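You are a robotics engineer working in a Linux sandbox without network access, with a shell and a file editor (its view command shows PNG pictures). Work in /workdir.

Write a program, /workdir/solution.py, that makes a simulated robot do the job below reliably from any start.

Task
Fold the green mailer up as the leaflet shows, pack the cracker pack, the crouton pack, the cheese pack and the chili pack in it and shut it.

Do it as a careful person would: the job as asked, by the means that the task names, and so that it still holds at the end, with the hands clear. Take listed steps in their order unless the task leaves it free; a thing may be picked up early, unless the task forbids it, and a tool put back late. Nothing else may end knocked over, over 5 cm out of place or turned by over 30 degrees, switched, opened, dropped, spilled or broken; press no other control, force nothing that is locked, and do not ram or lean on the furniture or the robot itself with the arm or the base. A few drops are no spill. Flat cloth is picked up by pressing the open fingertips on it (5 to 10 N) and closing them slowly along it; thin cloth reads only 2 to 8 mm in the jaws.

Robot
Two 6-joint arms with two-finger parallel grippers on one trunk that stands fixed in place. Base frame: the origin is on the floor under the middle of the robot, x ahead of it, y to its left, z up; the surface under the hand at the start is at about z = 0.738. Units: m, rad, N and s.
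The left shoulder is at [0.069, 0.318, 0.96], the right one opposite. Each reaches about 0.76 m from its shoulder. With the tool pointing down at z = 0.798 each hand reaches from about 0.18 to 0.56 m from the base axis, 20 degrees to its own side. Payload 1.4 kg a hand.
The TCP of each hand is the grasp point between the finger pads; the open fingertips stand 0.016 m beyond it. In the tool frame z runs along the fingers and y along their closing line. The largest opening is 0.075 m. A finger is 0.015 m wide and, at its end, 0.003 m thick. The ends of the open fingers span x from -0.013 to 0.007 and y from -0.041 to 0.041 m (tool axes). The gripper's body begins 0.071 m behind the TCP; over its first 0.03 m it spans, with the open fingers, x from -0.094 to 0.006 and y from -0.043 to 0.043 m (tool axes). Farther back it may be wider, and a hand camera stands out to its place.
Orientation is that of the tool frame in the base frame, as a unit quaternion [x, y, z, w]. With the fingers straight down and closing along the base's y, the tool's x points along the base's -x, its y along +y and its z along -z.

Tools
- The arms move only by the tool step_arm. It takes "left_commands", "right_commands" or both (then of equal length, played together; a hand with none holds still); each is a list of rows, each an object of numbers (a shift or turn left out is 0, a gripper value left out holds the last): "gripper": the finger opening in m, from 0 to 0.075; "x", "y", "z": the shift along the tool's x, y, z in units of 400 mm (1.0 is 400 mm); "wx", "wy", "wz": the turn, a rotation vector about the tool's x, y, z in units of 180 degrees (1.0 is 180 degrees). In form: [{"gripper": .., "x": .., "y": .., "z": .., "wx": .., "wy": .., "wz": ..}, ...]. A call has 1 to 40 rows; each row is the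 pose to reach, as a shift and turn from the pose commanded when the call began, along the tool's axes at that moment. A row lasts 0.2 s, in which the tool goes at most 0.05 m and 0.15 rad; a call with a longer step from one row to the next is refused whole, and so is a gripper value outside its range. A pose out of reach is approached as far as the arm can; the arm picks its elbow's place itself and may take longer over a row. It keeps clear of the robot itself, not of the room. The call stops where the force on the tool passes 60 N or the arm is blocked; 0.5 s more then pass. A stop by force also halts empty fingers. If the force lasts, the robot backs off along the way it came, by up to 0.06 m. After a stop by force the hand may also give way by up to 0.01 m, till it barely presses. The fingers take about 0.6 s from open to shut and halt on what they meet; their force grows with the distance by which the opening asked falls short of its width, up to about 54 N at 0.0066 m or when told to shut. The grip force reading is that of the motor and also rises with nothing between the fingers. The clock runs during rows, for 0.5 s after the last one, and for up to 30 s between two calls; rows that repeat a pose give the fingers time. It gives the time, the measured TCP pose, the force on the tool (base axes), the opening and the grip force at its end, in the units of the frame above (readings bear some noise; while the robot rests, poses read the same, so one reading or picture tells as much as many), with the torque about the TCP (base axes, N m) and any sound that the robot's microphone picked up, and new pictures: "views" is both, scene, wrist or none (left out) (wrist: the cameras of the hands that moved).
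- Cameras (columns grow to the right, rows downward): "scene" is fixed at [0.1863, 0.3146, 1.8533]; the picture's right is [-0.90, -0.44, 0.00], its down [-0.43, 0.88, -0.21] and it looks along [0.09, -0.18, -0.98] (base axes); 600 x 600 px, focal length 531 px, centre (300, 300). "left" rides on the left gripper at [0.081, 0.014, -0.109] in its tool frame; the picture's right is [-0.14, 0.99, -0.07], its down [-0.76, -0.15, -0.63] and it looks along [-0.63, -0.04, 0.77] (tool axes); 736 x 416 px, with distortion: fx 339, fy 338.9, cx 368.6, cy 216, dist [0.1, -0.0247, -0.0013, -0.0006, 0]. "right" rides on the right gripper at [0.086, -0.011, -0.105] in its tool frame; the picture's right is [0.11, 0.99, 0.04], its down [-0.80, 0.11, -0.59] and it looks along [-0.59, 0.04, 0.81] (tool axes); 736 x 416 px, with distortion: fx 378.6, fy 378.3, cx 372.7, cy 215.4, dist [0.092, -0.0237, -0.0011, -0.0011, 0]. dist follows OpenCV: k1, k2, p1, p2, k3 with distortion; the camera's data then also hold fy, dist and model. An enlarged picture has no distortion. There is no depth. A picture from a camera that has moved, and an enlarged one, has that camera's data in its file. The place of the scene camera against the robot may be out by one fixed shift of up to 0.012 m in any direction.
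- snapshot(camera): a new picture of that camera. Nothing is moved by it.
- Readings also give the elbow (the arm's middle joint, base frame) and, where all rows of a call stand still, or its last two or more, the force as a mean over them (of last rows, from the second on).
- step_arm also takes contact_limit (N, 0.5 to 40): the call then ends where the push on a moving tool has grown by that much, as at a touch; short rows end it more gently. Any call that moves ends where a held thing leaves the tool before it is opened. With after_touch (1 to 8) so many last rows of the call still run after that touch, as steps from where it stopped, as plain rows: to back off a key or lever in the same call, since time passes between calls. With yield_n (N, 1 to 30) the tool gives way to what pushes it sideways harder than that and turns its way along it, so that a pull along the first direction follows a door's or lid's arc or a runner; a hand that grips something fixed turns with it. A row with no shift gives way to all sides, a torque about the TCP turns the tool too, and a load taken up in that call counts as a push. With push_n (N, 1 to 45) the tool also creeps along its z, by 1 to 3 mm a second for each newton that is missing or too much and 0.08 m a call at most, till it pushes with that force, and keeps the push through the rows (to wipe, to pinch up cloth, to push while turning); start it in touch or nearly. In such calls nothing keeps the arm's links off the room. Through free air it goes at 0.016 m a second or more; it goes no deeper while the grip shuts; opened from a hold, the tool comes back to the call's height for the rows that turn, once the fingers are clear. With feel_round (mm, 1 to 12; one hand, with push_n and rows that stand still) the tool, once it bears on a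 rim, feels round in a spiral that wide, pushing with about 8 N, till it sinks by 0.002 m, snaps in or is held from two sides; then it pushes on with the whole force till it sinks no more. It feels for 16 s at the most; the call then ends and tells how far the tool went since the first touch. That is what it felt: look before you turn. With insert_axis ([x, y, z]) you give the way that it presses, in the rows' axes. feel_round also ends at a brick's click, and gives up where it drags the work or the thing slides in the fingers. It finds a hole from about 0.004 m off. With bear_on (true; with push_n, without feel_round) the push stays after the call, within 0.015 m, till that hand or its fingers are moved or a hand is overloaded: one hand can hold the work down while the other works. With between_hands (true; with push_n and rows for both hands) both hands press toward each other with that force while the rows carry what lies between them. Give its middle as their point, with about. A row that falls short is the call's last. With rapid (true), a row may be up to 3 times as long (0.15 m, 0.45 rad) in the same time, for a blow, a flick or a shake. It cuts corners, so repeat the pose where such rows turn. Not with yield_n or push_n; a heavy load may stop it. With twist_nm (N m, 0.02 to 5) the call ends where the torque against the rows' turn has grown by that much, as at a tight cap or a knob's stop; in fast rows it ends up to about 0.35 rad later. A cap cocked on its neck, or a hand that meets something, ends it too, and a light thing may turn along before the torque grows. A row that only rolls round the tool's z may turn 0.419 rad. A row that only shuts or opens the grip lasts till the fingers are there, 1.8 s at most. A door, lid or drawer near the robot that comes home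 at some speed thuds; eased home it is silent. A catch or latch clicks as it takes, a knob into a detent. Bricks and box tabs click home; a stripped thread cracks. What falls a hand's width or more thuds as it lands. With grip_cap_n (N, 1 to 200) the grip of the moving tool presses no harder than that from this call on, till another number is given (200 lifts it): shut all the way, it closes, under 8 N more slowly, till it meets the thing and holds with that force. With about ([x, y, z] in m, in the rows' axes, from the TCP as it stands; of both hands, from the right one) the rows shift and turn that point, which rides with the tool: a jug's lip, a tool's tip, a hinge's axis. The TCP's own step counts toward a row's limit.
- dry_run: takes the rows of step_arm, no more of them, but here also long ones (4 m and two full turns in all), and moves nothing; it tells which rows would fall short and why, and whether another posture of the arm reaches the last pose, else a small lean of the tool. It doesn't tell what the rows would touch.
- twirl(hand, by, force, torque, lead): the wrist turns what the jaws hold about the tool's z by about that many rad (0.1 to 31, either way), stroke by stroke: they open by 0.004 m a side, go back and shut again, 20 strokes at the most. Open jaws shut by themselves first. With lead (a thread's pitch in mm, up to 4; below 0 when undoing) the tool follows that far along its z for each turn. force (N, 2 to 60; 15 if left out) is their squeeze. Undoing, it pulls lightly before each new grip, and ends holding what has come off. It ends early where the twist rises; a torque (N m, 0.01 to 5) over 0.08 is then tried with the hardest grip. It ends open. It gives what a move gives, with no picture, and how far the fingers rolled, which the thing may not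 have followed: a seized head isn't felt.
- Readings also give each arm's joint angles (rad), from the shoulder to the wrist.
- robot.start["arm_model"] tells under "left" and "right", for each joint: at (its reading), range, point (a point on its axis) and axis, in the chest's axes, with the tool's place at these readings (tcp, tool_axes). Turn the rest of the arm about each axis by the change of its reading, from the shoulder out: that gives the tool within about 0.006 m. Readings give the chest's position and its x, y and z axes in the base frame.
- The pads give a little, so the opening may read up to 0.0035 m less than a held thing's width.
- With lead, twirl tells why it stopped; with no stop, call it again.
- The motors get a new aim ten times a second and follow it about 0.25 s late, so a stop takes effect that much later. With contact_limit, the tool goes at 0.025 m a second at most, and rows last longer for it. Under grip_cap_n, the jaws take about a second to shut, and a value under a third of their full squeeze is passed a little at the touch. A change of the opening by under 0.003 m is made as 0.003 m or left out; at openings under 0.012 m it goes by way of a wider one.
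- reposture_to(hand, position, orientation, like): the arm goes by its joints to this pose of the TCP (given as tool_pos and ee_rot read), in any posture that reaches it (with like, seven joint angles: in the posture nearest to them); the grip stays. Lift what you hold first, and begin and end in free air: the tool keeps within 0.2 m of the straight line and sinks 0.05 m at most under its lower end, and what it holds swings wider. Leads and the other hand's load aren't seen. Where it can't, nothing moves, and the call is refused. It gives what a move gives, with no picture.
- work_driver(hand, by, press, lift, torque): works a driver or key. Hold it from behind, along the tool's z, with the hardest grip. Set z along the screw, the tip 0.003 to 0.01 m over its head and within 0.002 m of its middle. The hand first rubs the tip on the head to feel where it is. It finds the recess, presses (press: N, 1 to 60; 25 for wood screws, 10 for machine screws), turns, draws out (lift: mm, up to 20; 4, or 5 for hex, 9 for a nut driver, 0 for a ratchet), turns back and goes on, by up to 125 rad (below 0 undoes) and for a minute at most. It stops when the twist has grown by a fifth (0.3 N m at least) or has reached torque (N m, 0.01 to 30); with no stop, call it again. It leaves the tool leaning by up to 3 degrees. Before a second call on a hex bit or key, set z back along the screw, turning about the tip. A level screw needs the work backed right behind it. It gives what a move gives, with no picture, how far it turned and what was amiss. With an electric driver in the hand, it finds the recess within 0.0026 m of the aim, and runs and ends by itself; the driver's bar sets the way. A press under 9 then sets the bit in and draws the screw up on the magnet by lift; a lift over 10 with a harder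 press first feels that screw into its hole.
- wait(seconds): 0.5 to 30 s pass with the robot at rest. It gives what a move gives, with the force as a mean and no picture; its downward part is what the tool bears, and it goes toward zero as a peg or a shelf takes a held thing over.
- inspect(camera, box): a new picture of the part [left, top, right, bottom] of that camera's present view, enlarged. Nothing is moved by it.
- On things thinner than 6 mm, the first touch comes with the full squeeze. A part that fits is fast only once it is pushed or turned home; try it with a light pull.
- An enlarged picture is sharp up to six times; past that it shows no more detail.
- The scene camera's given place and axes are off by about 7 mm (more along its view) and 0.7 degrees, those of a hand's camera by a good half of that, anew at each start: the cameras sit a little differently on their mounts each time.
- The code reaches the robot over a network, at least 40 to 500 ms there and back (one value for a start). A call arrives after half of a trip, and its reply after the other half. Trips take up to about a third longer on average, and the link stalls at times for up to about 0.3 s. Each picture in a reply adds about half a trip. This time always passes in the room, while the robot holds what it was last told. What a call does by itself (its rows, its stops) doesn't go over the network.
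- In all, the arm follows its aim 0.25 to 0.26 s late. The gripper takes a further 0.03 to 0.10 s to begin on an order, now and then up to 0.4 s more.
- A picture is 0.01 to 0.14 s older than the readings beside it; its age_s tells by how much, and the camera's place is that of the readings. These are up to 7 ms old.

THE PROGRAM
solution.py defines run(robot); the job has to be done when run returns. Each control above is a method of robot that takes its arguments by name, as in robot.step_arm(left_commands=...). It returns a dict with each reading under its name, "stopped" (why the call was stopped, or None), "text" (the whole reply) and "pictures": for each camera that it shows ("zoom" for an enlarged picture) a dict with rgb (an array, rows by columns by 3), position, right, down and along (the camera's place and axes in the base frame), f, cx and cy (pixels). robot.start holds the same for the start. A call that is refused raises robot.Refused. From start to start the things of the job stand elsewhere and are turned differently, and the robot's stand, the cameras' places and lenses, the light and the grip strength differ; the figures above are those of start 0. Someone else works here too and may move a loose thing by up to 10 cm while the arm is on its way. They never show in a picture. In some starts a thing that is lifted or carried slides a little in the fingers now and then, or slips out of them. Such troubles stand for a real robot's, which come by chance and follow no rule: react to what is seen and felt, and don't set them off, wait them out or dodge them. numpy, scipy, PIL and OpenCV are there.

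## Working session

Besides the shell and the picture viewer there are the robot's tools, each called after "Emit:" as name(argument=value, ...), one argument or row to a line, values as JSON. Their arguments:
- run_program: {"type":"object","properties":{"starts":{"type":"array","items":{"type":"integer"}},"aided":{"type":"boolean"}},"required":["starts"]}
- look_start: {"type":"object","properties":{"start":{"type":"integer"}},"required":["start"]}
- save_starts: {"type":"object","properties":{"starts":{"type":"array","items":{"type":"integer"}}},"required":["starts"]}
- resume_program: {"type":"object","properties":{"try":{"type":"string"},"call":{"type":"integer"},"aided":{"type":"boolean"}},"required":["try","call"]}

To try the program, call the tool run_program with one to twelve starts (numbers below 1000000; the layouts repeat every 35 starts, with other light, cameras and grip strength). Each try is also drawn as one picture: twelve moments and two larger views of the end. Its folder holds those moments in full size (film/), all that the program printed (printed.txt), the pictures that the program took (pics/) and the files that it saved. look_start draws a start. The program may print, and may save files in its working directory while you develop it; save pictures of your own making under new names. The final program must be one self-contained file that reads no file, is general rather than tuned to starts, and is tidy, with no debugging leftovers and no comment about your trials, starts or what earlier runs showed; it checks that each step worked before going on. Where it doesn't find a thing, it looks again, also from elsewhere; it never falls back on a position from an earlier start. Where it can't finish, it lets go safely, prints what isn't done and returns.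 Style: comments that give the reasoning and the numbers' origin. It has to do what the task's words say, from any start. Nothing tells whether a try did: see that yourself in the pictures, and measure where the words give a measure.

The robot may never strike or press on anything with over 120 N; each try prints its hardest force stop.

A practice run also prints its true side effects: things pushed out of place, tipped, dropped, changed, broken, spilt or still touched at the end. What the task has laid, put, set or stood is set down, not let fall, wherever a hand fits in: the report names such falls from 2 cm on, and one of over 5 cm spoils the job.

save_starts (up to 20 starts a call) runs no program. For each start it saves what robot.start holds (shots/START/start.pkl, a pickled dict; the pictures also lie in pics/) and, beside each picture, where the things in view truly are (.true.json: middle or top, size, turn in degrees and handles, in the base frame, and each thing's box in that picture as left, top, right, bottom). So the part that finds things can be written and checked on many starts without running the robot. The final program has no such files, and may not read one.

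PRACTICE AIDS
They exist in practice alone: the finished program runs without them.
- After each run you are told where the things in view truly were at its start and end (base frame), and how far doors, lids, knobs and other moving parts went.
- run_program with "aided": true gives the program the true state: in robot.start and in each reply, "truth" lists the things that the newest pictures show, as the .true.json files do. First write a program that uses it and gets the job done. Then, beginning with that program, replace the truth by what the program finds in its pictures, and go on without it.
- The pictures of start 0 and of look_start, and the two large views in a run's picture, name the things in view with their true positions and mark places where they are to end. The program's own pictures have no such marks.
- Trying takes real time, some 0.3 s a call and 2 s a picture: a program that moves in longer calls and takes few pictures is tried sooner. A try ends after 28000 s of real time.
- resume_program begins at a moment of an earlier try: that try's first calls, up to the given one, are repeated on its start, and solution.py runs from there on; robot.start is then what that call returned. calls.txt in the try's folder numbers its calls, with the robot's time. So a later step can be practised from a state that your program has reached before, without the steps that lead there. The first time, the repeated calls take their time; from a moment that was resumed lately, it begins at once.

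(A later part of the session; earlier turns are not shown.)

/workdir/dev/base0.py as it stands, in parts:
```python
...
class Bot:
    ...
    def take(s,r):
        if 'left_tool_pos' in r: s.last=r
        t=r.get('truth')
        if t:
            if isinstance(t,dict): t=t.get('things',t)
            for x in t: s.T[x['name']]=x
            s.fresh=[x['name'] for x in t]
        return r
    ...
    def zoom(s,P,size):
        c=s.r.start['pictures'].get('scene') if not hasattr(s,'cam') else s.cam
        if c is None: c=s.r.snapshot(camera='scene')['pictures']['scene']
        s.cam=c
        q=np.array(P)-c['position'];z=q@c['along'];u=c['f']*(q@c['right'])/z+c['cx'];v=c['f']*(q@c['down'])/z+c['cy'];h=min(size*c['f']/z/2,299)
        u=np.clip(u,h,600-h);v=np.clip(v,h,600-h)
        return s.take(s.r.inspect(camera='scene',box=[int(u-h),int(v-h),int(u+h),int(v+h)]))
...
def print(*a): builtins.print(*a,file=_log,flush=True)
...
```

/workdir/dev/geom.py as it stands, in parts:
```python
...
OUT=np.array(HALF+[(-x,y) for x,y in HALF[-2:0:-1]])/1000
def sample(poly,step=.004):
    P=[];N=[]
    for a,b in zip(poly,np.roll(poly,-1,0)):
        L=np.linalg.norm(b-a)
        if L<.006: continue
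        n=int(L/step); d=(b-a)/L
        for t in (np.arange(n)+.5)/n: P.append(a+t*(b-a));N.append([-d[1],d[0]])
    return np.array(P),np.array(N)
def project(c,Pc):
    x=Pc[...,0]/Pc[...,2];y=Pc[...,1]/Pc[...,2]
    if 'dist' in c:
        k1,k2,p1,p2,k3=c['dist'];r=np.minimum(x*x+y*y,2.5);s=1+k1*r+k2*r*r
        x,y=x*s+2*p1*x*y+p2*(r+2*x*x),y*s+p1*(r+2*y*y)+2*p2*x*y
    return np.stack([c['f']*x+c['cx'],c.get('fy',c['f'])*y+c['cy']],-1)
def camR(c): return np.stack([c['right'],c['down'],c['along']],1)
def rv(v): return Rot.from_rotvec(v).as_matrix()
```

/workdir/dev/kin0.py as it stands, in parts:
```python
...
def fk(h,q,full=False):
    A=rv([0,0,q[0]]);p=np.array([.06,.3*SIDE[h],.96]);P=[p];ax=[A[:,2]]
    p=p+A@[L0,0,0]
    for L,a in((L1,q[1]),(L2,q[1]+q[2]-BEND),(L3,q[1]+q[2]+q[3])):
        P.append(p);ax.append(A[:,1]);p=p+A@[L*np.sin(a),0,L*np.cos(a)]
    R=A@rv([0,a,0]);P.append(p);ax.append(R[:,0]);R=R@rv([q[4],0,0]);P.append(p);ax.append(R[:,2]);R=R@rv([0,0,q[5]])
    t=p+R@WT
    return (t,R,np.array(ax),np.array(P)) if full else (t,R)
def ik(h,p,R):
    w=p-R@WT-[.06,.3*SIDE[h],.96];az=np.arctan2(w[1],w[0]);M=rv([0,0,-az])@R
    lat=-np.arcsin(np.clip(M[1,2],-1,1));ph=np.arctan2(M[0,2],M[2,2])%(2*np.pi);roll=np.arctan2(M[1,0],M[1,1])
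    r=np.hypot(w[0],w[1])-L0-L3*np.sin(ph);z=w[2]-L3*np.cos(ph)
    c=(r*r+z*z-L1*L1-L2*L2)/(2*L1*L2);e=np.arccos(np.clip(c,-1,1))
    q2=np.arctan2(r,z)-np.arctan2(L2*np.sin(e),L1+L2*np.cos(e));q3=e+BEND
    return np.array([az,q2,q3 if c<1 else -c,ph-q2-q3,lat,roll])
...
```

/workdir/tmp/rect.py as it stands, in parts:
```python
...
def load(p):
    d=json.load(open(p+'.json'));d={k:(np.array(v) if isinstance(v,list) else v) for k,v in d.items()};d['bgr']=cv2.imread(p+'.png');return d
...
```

```bash
cd /workdir; python3 tmp/fit.py runs/005_start19; cat dev/e2.py | head -40; python3 - <<'E'
import json,glob
for s in range(20):
    T={}
    for f in glob.glob('shots/%d/pics/*.true.json'%s):
        for t in json.load(open(f))['things']: T[t['name']]=t
    m=T['green mailer']
    print(s,m['centre'],m['yaw'],' | '.join('%s %.2f %.2f %d'%(n[:3],*T[n]['centre'][:2],T[n]['yaw']) for n in sorted(T) if n.endswith('pack')),[n for n in T if 'mailer' not in n and 'pack' not in n])
E
```

```text
left 17 fk vs reading [0.3  0.27 0.25]
grav range [ 0.    5.02  4.29 -0.2  -0.28 -0.01] [ 0.   12.4   5.31  0.55  0.26  0.01]
off+cam rms [0.74 0.98 0.96 0.21 0.19 0.15] 
   off [ 0.39 -0.69  1.3  -1.94  0.33 -1.17] cam [ 3.74  2.98 -4.15] [-0.   -0.24  1.24] sag [100.76  43.53 125.16 270.15 101.53 114.34] 
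   base [1062.4  1868.19 3822.93] [119.22  47.38 272.38] lash [ 40.91  78.46 315.32  32.29  92.15  86.61]
+sag rms [0.7  0.96 0.84 0.21 0.12 0.14] 
   off [ 0.42 -1.44  1.14 -1.72  0.35 -1.16] cam [ 3.6   3.04 -2.36] [-0.02 -0.14  1.23] sag [0.   0.05 0.01 0.49 1.   0.56] 
   base [1199.81 2870.54 4237.07] [443.99  10.76 339.67] lash [ 68.03  18.66 266.67  52.36   8.6  120.53]
+base rms [0.62 0.76 0.67 0.12 0.1  0.12] 
   off [ 0.18  0.31  0.48 -1.44  0.06 -1.32] cam [ 3.25  4.11 -1.6 ] [ 0.07 -0.09  1.42] sag [-0.    0.02 -0.01  0.77  1.66  0.23] 
   base [-2.99 -1.33 -0.6 ] [-0.23 -1.14  0.17] lash [142.13 304.95 231.54 185.96  64.26 473.98]
sag+lash rms [0.66 0.92 0.83 0.21 0.1  0.13] 
   off [ 0.42 -0.74  0.59 -1.64  0.32 -1.17] cam [ 3.58  3.03 -2.12] [-0.04 -0.18  1.22] sag [-0.    0.06 -0.    0.35 -0.9   0.08] 
   base [  -2.29 7144.   1762.89] [ -17.35 -137.72  417.21] lash [-0.   -0.74  0.59  0.06  0.41  0.83]
right 20 fk vs reading [0.22 0.27 0.32]
grav range [ 0.    6.72  4.67  0.06 -0.32 -0.01] [ 0.   13.21  5.53  0.69  0.28  0.02]
off+cam rms [1.39 2.32 1.47 0.3  0.35 0.18] 
   off [ 1.05 -0.23  2.11 -3.99  0.29  1.18] cam [-0.09  2.11 -9.35] [-0.15 -0.17  0.87] sag [189.72 147.04 140.95  53.93 133.94  27.63] 
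   base [1085.5  1779.03 1842.5 ] [84.8  21.57 25.38] lash [ 19.78   0.78  70.35  -5.5  105.94   5.23]
+sag rms [1.1  2.08 1.24 0.41 0.29 0.17] 
   off [ 1.04 -1.39  0.37 -3.88  0.28  1.1 ] cam [-0.5   2.34 -8.89] [-0.16 -0.    0.89] sag [ 0.    0.07  0.42 -1.29  0.57  1.15] 
   base [5897.14 2177.34 1664.01] [251.77 118.16  60.86] lash [  7.37 138.47 120.15  47.82  15.96  28.72]
+base rms [1.07 0.85 0.89 0.12 0.13 0.17] 
   off [-0.03 -1.12 -0.19 -3.64 -0.53  0.56] cam [-1.81  0.48 -6.5 ] [-0.15  0.04  0.39] sag [ 0.    0.05  0.24 -0.32 -0.18  0.42] 
   base [-11.51   1.63   0.9 ] [-0.94 -0.05 -0.23] lash [139.29  23.16 179.25 118.51 126.74  22.71]
sag+lash rms [1.03 1.94 1.24 0.44 0.27 0.17] 
   off [ 1.04 -0.74  0.22 -3.77  0.34  1.05] cam [-0.51  2.46 -8.56] [-0.18 -0.06  0.94] sag [-0.    0.08  0.4  -1.16 -2.4   0.13] 
   base [   72.49  -757.95 -4622.  ] [107.68 384.94 106.65] lash [ 0.   -0.74  0.22 -0.04  0.68  1.32]
def run(robot):
    b=Bot(robot); log=[]; rng=np.random.default_rng(1)
    m=b.T['green mailer']; C=np.array(m['centre'])
    b.rep('right',[.25,-.42,.98],DOWN)
    for h,sg in(('left',1),('right',-1)):
        n=0
        while n<22:
            az=np.degrees(np.arctan2(C[1]-sg*.3,C[0]-.06))
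            R=Rz(az)@Ry(-rng.uniform(-25,25))@Rx(rng.uniform(-30,30))@Rz(rng.uniform(-80,80))@DOWN
            ax=R@np.array([-.55,0,.83]); 
            if ax[2]>-.55: continue
            cam=C+[rng.uniform(-.08,.08),rng.uniform(-.1,.1),0]-ax*rng.uniform(.22,.38)
            p=cam-R@[.083,0,-.107]
            if p[2]<.77 or p[0]<.22 or (cam[0]<.2 and cam[2]<.95): continue
            try: b.rep(h,p,R)
            except robot.Refused as e: print('refused',str(e)[:100]); continue
            b.take(robot.wait(seconds=.5))
            r=robot.snapshot(camera=h); n+=1
            log.append((h,b.pose(h),b.last[h+'_joint angles'],r['pictures'][h]))
        b.rep(h,[.25,sg*.42,.98],DOWN)
    pickle.dump(dict(log=log,start={k:v for k,v in robot.start.items()},T=b.T),open('cal.pkl','wb'))
0 [0.286, 0.143, 0.739] -90.0 che 0.35 0.57 -138 | chi 0.42 -0.07 -116 | cra 0.24 0.60 -112 | cro 0.35 -0.25 -5 ['dome lid', 'wooden taster spoon', 'spoon holder']
1 [0.351, 0.107, 0.749] -67.0 che 0.30 0.47 -127 | chi 0.62 0.02 104 | cra 0.54 -0.26 66 | cro 0.46 0.40 153 []
2 [0.499, 0.114, 0.747] 137.0 che 0.58 -0.23 -65 | chi 0.32 -0.26 -19 | cra 0.42 0.46 -18 | cro 0.55 0.34 -85 []
3 [0.469, 0.107, 0.741] -72.0 che 0.52 -0.22 59 | chi 0.66 -0.10 -171 | cra 0.67 0.51 86 | cro 0.46 0.44 -21 []
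4 [0.41, 0.116, 0.737] -57.0 che 0.31 -0.14 -96 | chi 0.40 -0.28 52 | cra 0.31 0.42 -170 | cro 0.51 0.48 63 []
5 [0.409, -0.003, 0.748] -145.0 che 0.23 -0.32 -144 | chi 0.66 0.29 107 | cra 0.46 0.28 -115 | cro 0.39 -0.35 139 []
6 [0.36, 0.224, 0.745] -65.0 che 0.39 0.52 158 | chi 0.35 -0.05 -174 | cra 0.34 0.62 -138 | cro 0.45 -0.12 95 []
7 [0.343, 0.227, 0.733] -67.0 che 0.44 0.56 -60 | chi 0.42 -0.14 126 | cra 0.20 0.55 14 | cro 0.59 -0.01 -62 ['wooden taster spoon', 'dome lid']
8 [0.374, 0.178, 0.75] -50.0 che 0.57 0.52 -176 | chi 0.42 -0.28 89 | cra 0.36 -0.10 89 | cro 0.46 0.56 -126 []
9 [0.392, 0.146, 0.733] -101.0 che 0.58 0.40 -174 | chi 0.30 -0.19 80 | cra 0.27 0.34 18 | cro 0.41 -0.17 173 []
10 [0.348, -0.015, 0.739] -67.0 che 0.52 0.34 127 | chi 0.29 -0.28 -155 | cra 0.35 0.31 -150 | cro 0.57 -0.16 153 []
11 [0.366, 0.016, 0.745] -122.0 che 0.32 -0.27 27 | chi 0.55 0.43 119 | cra 0.68 0.12 146 | cro 0.44 -0.32 -148 []
12 [0.404, 0.084, 0.74] -120.0 che 0.42 -0.22 139 | chi 0.33 -0.25 127 | cra 0.66 0.17 172 | cro 0.52 0.40 -82 []
13 [0.461, 0.229, 0.748] -83.0 che 0.47 -0.11 -176 | chi 0.65 -0.07 27 | cra 0.49 0.53 -97 | cro 0.64 0.45 -77 []
14 [0.285, 0.151, 0.736] -93.0 che 0.37 -0.20 131 | chi 0.33 0.49 67 | cra 0.42 -0.05 -130 | cro 0.52 0.34 -112 []
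15 [0.415, 0.097, 0.746] -128.0 che 0.34 -0.19 43 | chi 0.67 0.38 -27 | cra 0.57 -0.24 128 | cro 0.44 0.47 107 []
16 [0.312, 0.136, 0.74] -101.0 che 0.37 -0.16 -171 | chi 0.43 0.49 34 | cra 0.37 -0.30 -48 | cro 0.38 0.63 43 []
17 [0.529, 0.104, 0.742] 45.0 che 0.43 -0.24 -99 | chi 0.59 0.41 70 | cra 0.59 -0.13 -91 | cro 0.72 0.45 31 ['wooden taster spoon']
18 [0.3, 0.134, 0.746] -110.0 che 0.30 -0.13 -26 | chi 0.42 -0.14 80 | cra 0.41 0.48 -153 | cro 0.24 0.41 7 []
19 [0.423, 0.088, 0.738] -97.0 che 0.51 -0.26 -1 | chi 0.35 -0.31 150 | cra 0.49 0.45 -127 | cro 0.76 0.30 -55 []
```

```bash
cd /workdir; cat tmp/rect2.py
```

```text
import sys,pickle,json;sys.path.insert(0,'dev')
from geom import *
out=[]
for i in range(20):
    c=pickle.load(open(f'shots/{i}/start.pkl','rb'))['pictures']['scene']
    m=json.load(open(f'shots/{i}/pics/000_scene.true.json'))['things'][0]
    s=400
    Y,X=np.meshgrid(.6-np.arange(400)/s,.95-np.arange(340)/s)
    P=np.stack([X,Y,0*X+m['foot_top_z'][0]],-1)
    uv=project(c,(P-c['position'])@camR(c)).astype(np.float32)
    im=cv2.remap(c['rgb'][...,::-1],uv[...,0],uv[...,1],cv2.INTER_LINEAR)
    for x in(.2,.3,.7,.8): cv2.line(im,(0,int((.95-x)*s)),(400,int((.95-x)*s)),(255,255,0),1);cv2.putText(im,str(x),(0,int((.95-x)*s)),0,.4,(0,255,255))
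    cv2.line(im,(240,0),(240,400),(255,255,0),1);cv2.putText(im,str(i),(360,20),0,.7,(0,255,255),2)
    out.append(im)
cv2.imwrite('tmp/r.png',np.vstack([np.hstack(out[k:k+5]) for k in range(0,20,5)]))
```

```bash
cd /workdir; cat > tmp/col.py <<'E'
import sys,pickle,json,glob;sys.path.insert(0,'dev')
from geom import *
exec(open('dev/kin0.py').read())
np.set_printoptions(precision=2,suppress=True,linewidth=200)
for i in range(20):
    S=pickle.load(open(f'shots/{i}/start.pkl','rb'));c=S['pictures']['scene']
    T={t['name']:t for t in json.load(open(f'shots/{i}/pics/000_scene.true.json'))['things']}
    m=T['green mailer'];B=rv([0,0,np.radians(m['yaw'])]);P,N=sample(OUT)
    def col(Q):
        uv=project(c,(Q-c['position'])@camR(c)).astype(int).clip(0,599);return np.median(c['rgb'][uv[:,1],uv[:,0]],0).astype(int)
    f=lambda d:np.c_[P+N*d,0*P[:,0]]@B.T+m['centre']
    pk=[]
    for n in('cracker','crouton','chili','cheese'):
        t=T[n+' pack'];g=np.random.uniform(-.45,.45,(200,3))*t['size'];g[:,2]=t['size'][2]/2
        pk.append(col(g@rv([0,0,np.radians(t['yaw'])]).T+t['centre']))
    e=[(fk(h,np.array(S[h+'_joint angles'])[[0,1,3,4,5,6]])[0]-S[h+'_tool_pos'])*1000 for h in('left','right')]
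    print(i,col(f(-.01)),col(f(.012)),*pk,np.abs(e).max().round(1),c['position'],round(c['f']))
print({k:v for k,v in S['pictures']['left'].items() if k!='rgb'},S['left_ee_rot'],S['left_joint angles'],repr(S['pictures']['left']['right'][0]))
E
python3 tmp/col.py; python3 tmp/rect2.py
```

```text
0 [63 99 78] [77 97 78] [225 181  57] [168  77  54] [160  68  57] [ 44  94 151] 713.4 [0.19 0.31 1.85] 531
1 [68 98 72] [168 111  85] [210 167  70] [187  79  53] [170  60  56] [ 61 102 148] 181.2 [-0.1   0.77  1.3 ] 563
2 [ 73 103  80] [112 102  69] [212 180  76] [173  90  58] [154  84  74] [ 96 105 134] 156.1 [0.23 0.97 1.19] 682
3 [ 95 113 100] [ 96 111  98] [155 114  68] [144  89  80] [137 102  92] [137 105  97] 184.5 [-0.07  0.78  1.1 ] 636
4 [100 139 113] [198 152 123] [231 196 116] [233 183 150] [167 130 106] [178 143 126] 160.1 [0.08 1.24 1.36] 824
5 [71 93 83] [141  95  82] [215 154  36] [145  87  77] [195  41  57] [100  75  95] 164.1 [0.53 0.8  1.24] 625
6 [ 85 109  93] [159 118 105] [130  89  20] [205  99  58] [164  58  37] [51 50 74] 273.1 [ 0.41 -0.62  1.05] 496
7 [ 78 112  81] [139 119  71] [179 148  73] [182  90  65] [144  59  57] [129 137 125] 716.0 [ 0.43 -1.01  1.15] 824
8 [72 97 74] [119  95  75] [157 119  83] [174  80  76] [137  74  84] [ 63  87 122] 159.8 [0.13 1.33 1.26] 824
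9 [70 86 69] [111  89  64] [168 134  69] [141  92  76] [122  85  68] [ 76  85 109] 159.6 [0.09 0.92 1.07] 663
10 [75 98 80] [150 121  95] [235 194  78] [175  98  72] [173 110  96] [ 75  98 153] 169.8 [0.26 0.84 1.24] 681
11 [64 99 68] [163 123  93] [226 206  43] [166  98  52] [204  56  18] [ 74 100 140] 160.0 [0.5  0.91 1.24] 650
12 [ 79 114  91] [100 118  95] [115  92  41] [107  53  38] [146 132  97] [54 61 58] 159.3 [-0.03  1.62  1.3 ] 824
13 [ 73 106  80] [154 114  92] [210 173  63] [182  86  44] [154  63  49] [ 77  93 133] 263.8 [0.18 0.95 1.17] 627
14 [ 94 125  98] [ 95 124  95] [112  84  46] [86 98 74] [178 144 117] [103  91  76] 211.2 [ 0.09 -0.79  1.11] 672
15 [ 67 103  83] [100 107  87] [152 128  66] [199 101  70] [146  60  55] [ 73  91 134] 156.6 [0.2  1.28 1.37] 824
16 [70 93 65] [139  98  64] [166 118  54] [191 112  90] [172  90  82] [68 76 96] 335.7 [ 0.15 -0.75  1.13] 757
17 [ 78 118  89] [ 82 122  93] [142 119  72] [183  96  75] [160  63  66] [81 80 76] 641.7 [0.48 1.06 1.13] 676
18 [ 73 101  86] [ 81 102  78] [83 60 30] [66 27 20] [119  53  62] [51 69 95] 160.9 [ 0.1  -0.96  1.24] 792
19 [ 86 123  89] [156 117  77] [228 196  72] [190  99  53] [178  87  62] [105 115 142] 158.1 [0.16 0.91 1.27] 624
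{'position': array([0.21, 0.17, 1.1 ]), 'right': array([ 0.09,  0.99, -0.09]), 'down': array([ 0.81, -0.02,  0.58]), 'along': array([ 0.58, -0.12, -0.81]), 'f': 366.6, 'cx': 372.8, 'cy': 201.3, 'fy': 367.3, 'dist': array([ 0.1 , -0.03, -0.  , -0.  ,  0.  ]), 'model': 'radial', 'age_s': 0.035} [-0.001, 1.0, 0.0, -0.002] [0.464, 0.145, 0.0, 1.614, 1.386, 1.569, 0.466] np.float64(0.0877)
```

View /workdir/tmp/r.png

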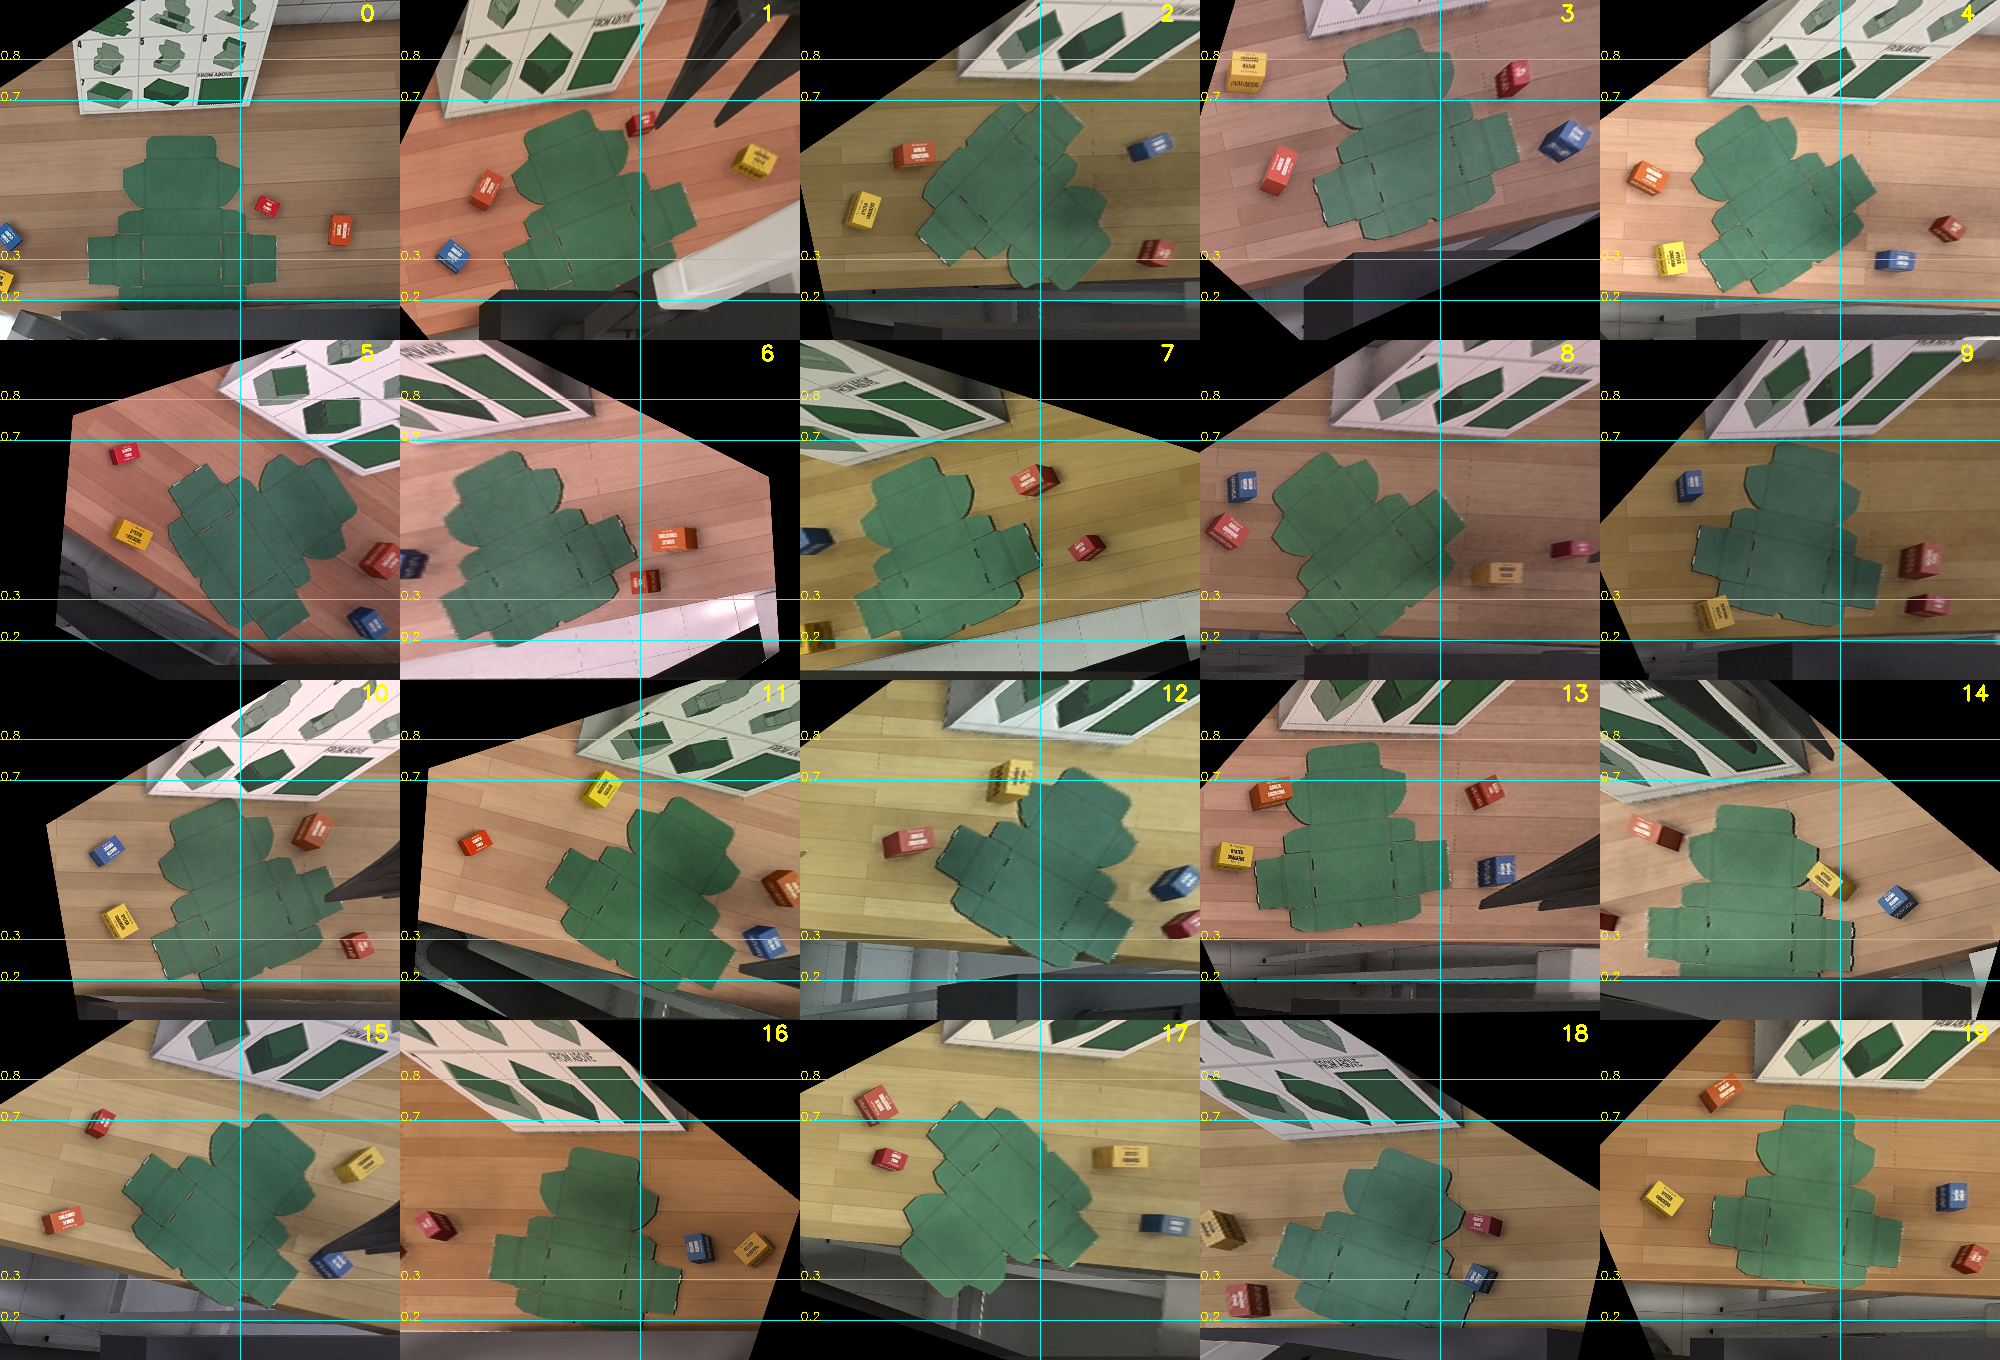

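```bash
cd /workdir; cat > tmp/col.py <<'E'
import sys,pickle,json,glob;sys.path.insert(0,'dev')
from geom import *
exec(open('dev/kin0.py').read())
np.set_printoptions(precision=4,suppress=True,linewidth=200)
for i in range(0,20,3):
    S=pickle.load(open(f'shots/{i}/start.pkl','rb'))
    for h in('left','right'):
        p=np.array(S[h+'_tool_pos']);R=Rot.from_quat(S[h+'_ee_rot']).as_matrix();c=S['pictures'][h]
        print(i,h[0],p,ik(h,p,R)-np.array(S[h+'_joint angles'])[[0,1,3,4,5,6]]+[0,0,0,0,np.pi/2,0],R.T@(c['position']-p),R.T@c['along'],c['f'])
D=pickle.load(open('runs/005_start19/cal.pkl','rb'))
E=[ik(h,p,R)-np.array(q)[[0,1,3,4,5,6]]*[1,1,1,1,-1,1] for h,(p,R),q,c in D['log']]
print(np.mean(E,0),np.std(E,0))
E
python3 tmp/col.py
```

```text
0 l [0.1865 0.6283 0.95  ] [ 2.1744  0.0012 -0.0029  0.0022 -0.0202  2.1715] [ 0.082   0.015  -0.1087] [-0.6347 -0.0354  0.7719] 339.0
0 r [ 0.3169 -0.3484  0.9453] [-0.0002 -0.0003  0.0014 -0.0001 -0.     -0.0002] [ 0.0864 -0.0115 -0.1056] [-0.5897  0.0385  0.8067] 378.6
3 l [0.3768 0.3036 0.9511] [ 0.0241 -0.0003  0.0008  0.0001  0.0109  0.035 ] [ 0.0826  0.0075 -0.1044] [-0.5496 -0.0504  0.8338] 375.2
3 r [ 0.3745 -0.451   0.9492] [-0.0003 -0.0014  0.0016 -0.0014  0.0004  0.0006] [ 0.0846 -0.009  -0.1069] [-0.5728  0.0539  0.8179] 396.9
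6 l [0.2809 0.36   1.0025] [ 0.4489  0.0004 -0.0022  0.0003  0.0072  0.4589] [ 0.0868  0.014  -0.1081] [-0.6148 -0.1297  0.778 ] 349.4
6 r [0.2686 0.044  0.952 ] [ 0.0005  0.0003 -0.0003 -0.0006 -0.0006 -0.0005] [ 0.079  -0.0029 -0.1066] [-0.5942  0.0781  0.8006] 420.4
9 l [0.3061 0.2503 0.9783] [-0.3453 -0.0013  0.0012 -0.0002 -0.0135 -0.3563] [ 0.0839  0.0116 -0.1065] [-0.6259 -0.123   0.7701] 358.7
9 r [ 0.2712 -0.023   0.9426] [ 0.0006  0.0009  0.0001 -0.0001 -0.0005 -0.0014] [ 0.0788 -0.009  -0.1044] [-0.614   0.0898  0.7841] 353.5
12 l [0.3513 0.2439 0.9504] [-0.3372 -0.0005 -0.0005  0.0006 -0.0108 -0.3413] [ 0.0807  0.0126 -0.105 ] [-0.6619 -0.0444  0.7483] 348.7
12 r [ 0.2662 -0.0655  0.9913] [-0.      0.0018 -0.0006  0.0003  0.001  -0.    ] [ 0.0875 -0.0107 -0.1085] [-0.6056  0.0625  0.7933] 332.9
15 l [0.315  0.2376 0.9566] [-0.4082 -0.001   0.0003  0.0009  0.0042 -0.4122] [ 0.0818  0.0056 -0.1069] [-0.6286 -0.0347  0.7769] 406.1
15 r [ 0.3251 -0.0771  0.9563] [-0.0006  0.0014 -0.0015  0.0001  0.     -0.0006] [ 0.0826 -0.0073 -0.1047] [-0.634   0.0913  0.7679] 361.5
18 l [0.2927 0.2659 0.9793] [-0.2458 -0.0017  0.0006 -0.001  -0.0047 -0.2498] [ 0.0902  0.0123 -0.1086] [-0.6034 -0.093   0.792 ] 346.8
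18 r [0.2717 0.0148 0.9789] [-0.0001 -0.0001 -0.0002  0.0007 -0.0009 -0.0002] [ 0.0777 -0.0041 -0.1035] [-0.5931  0.101   0.7988] 433.6
[-0.5447 -0.0003  0.001  -0.0006  1.6309  0.1115] [0.6184 0.002  0.0036 0.0024 0.4168 1.269 ]
```

```bash
cd /workdir; head -8 runs/005_start19/calls.txt | cut -c1-220; ls runs/005_start19 runs/005_start19/pics | head -20; ls runs/014_start19/film | head -20
```

```text
1 1.6 s reposture_to
2 3.4 s reposture_to
3 4.7 s wait
4 5.1 s snapshot
5 8.5 s reposture_to
6 9.9 s wait
7 10.2 s snapshot
8 11.6 s reposture_to
runs/005_start19:
cal.pkl
calls.txt
film
film.png
pics
pnp.pkl
printed.txt
solution.py

runs/005_start19/pics:
000_left.json
000_left.png
000_right.json
000_right.png
000_scene.json
000_scene.png
004_left.json
004_left.png
012_left.json
00_0s.png
01_15s.png
02_33s.png
03_45s.png
04_60s.png
05_82s.png
06_119s.png
07_142s.png
08_160s.png
09_186s.png
10_256s.png
11_270s.png
```

```bash
cd /workdir; python3 - <<'E'
import cv2,glob,numpy as np
f=sorted(glob.glob('runs/01[0-4]*/pics/*zoom.png'));print(f)
g=sorted(glob.glob('runs/005*/pics/*left.png'))
a=[cv2.imread(x) for x in f[-2:]]
b=cv2.resize(np.hstack([cv2.imread(g[2]),cv2.imread(g[5])]),(1200,339))
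cv2.imwrite('tmp/z.png',np.vstack([np.hstack(a),b]))
E
```

```text
['runs/011_start19/pics/021_zoom.png', 'runs/011_start19/pics/067_zoom.png', 'runs/011_start19/pics/075_zoom.png', 'runs/011_start19/pics/081_zoom.png', 'runs/012_start19/pics/126_zoom.png', 'runs/013_start19/pics/082_zoom.png', 'runs/014_start19/pics/097_zoom.png']
```

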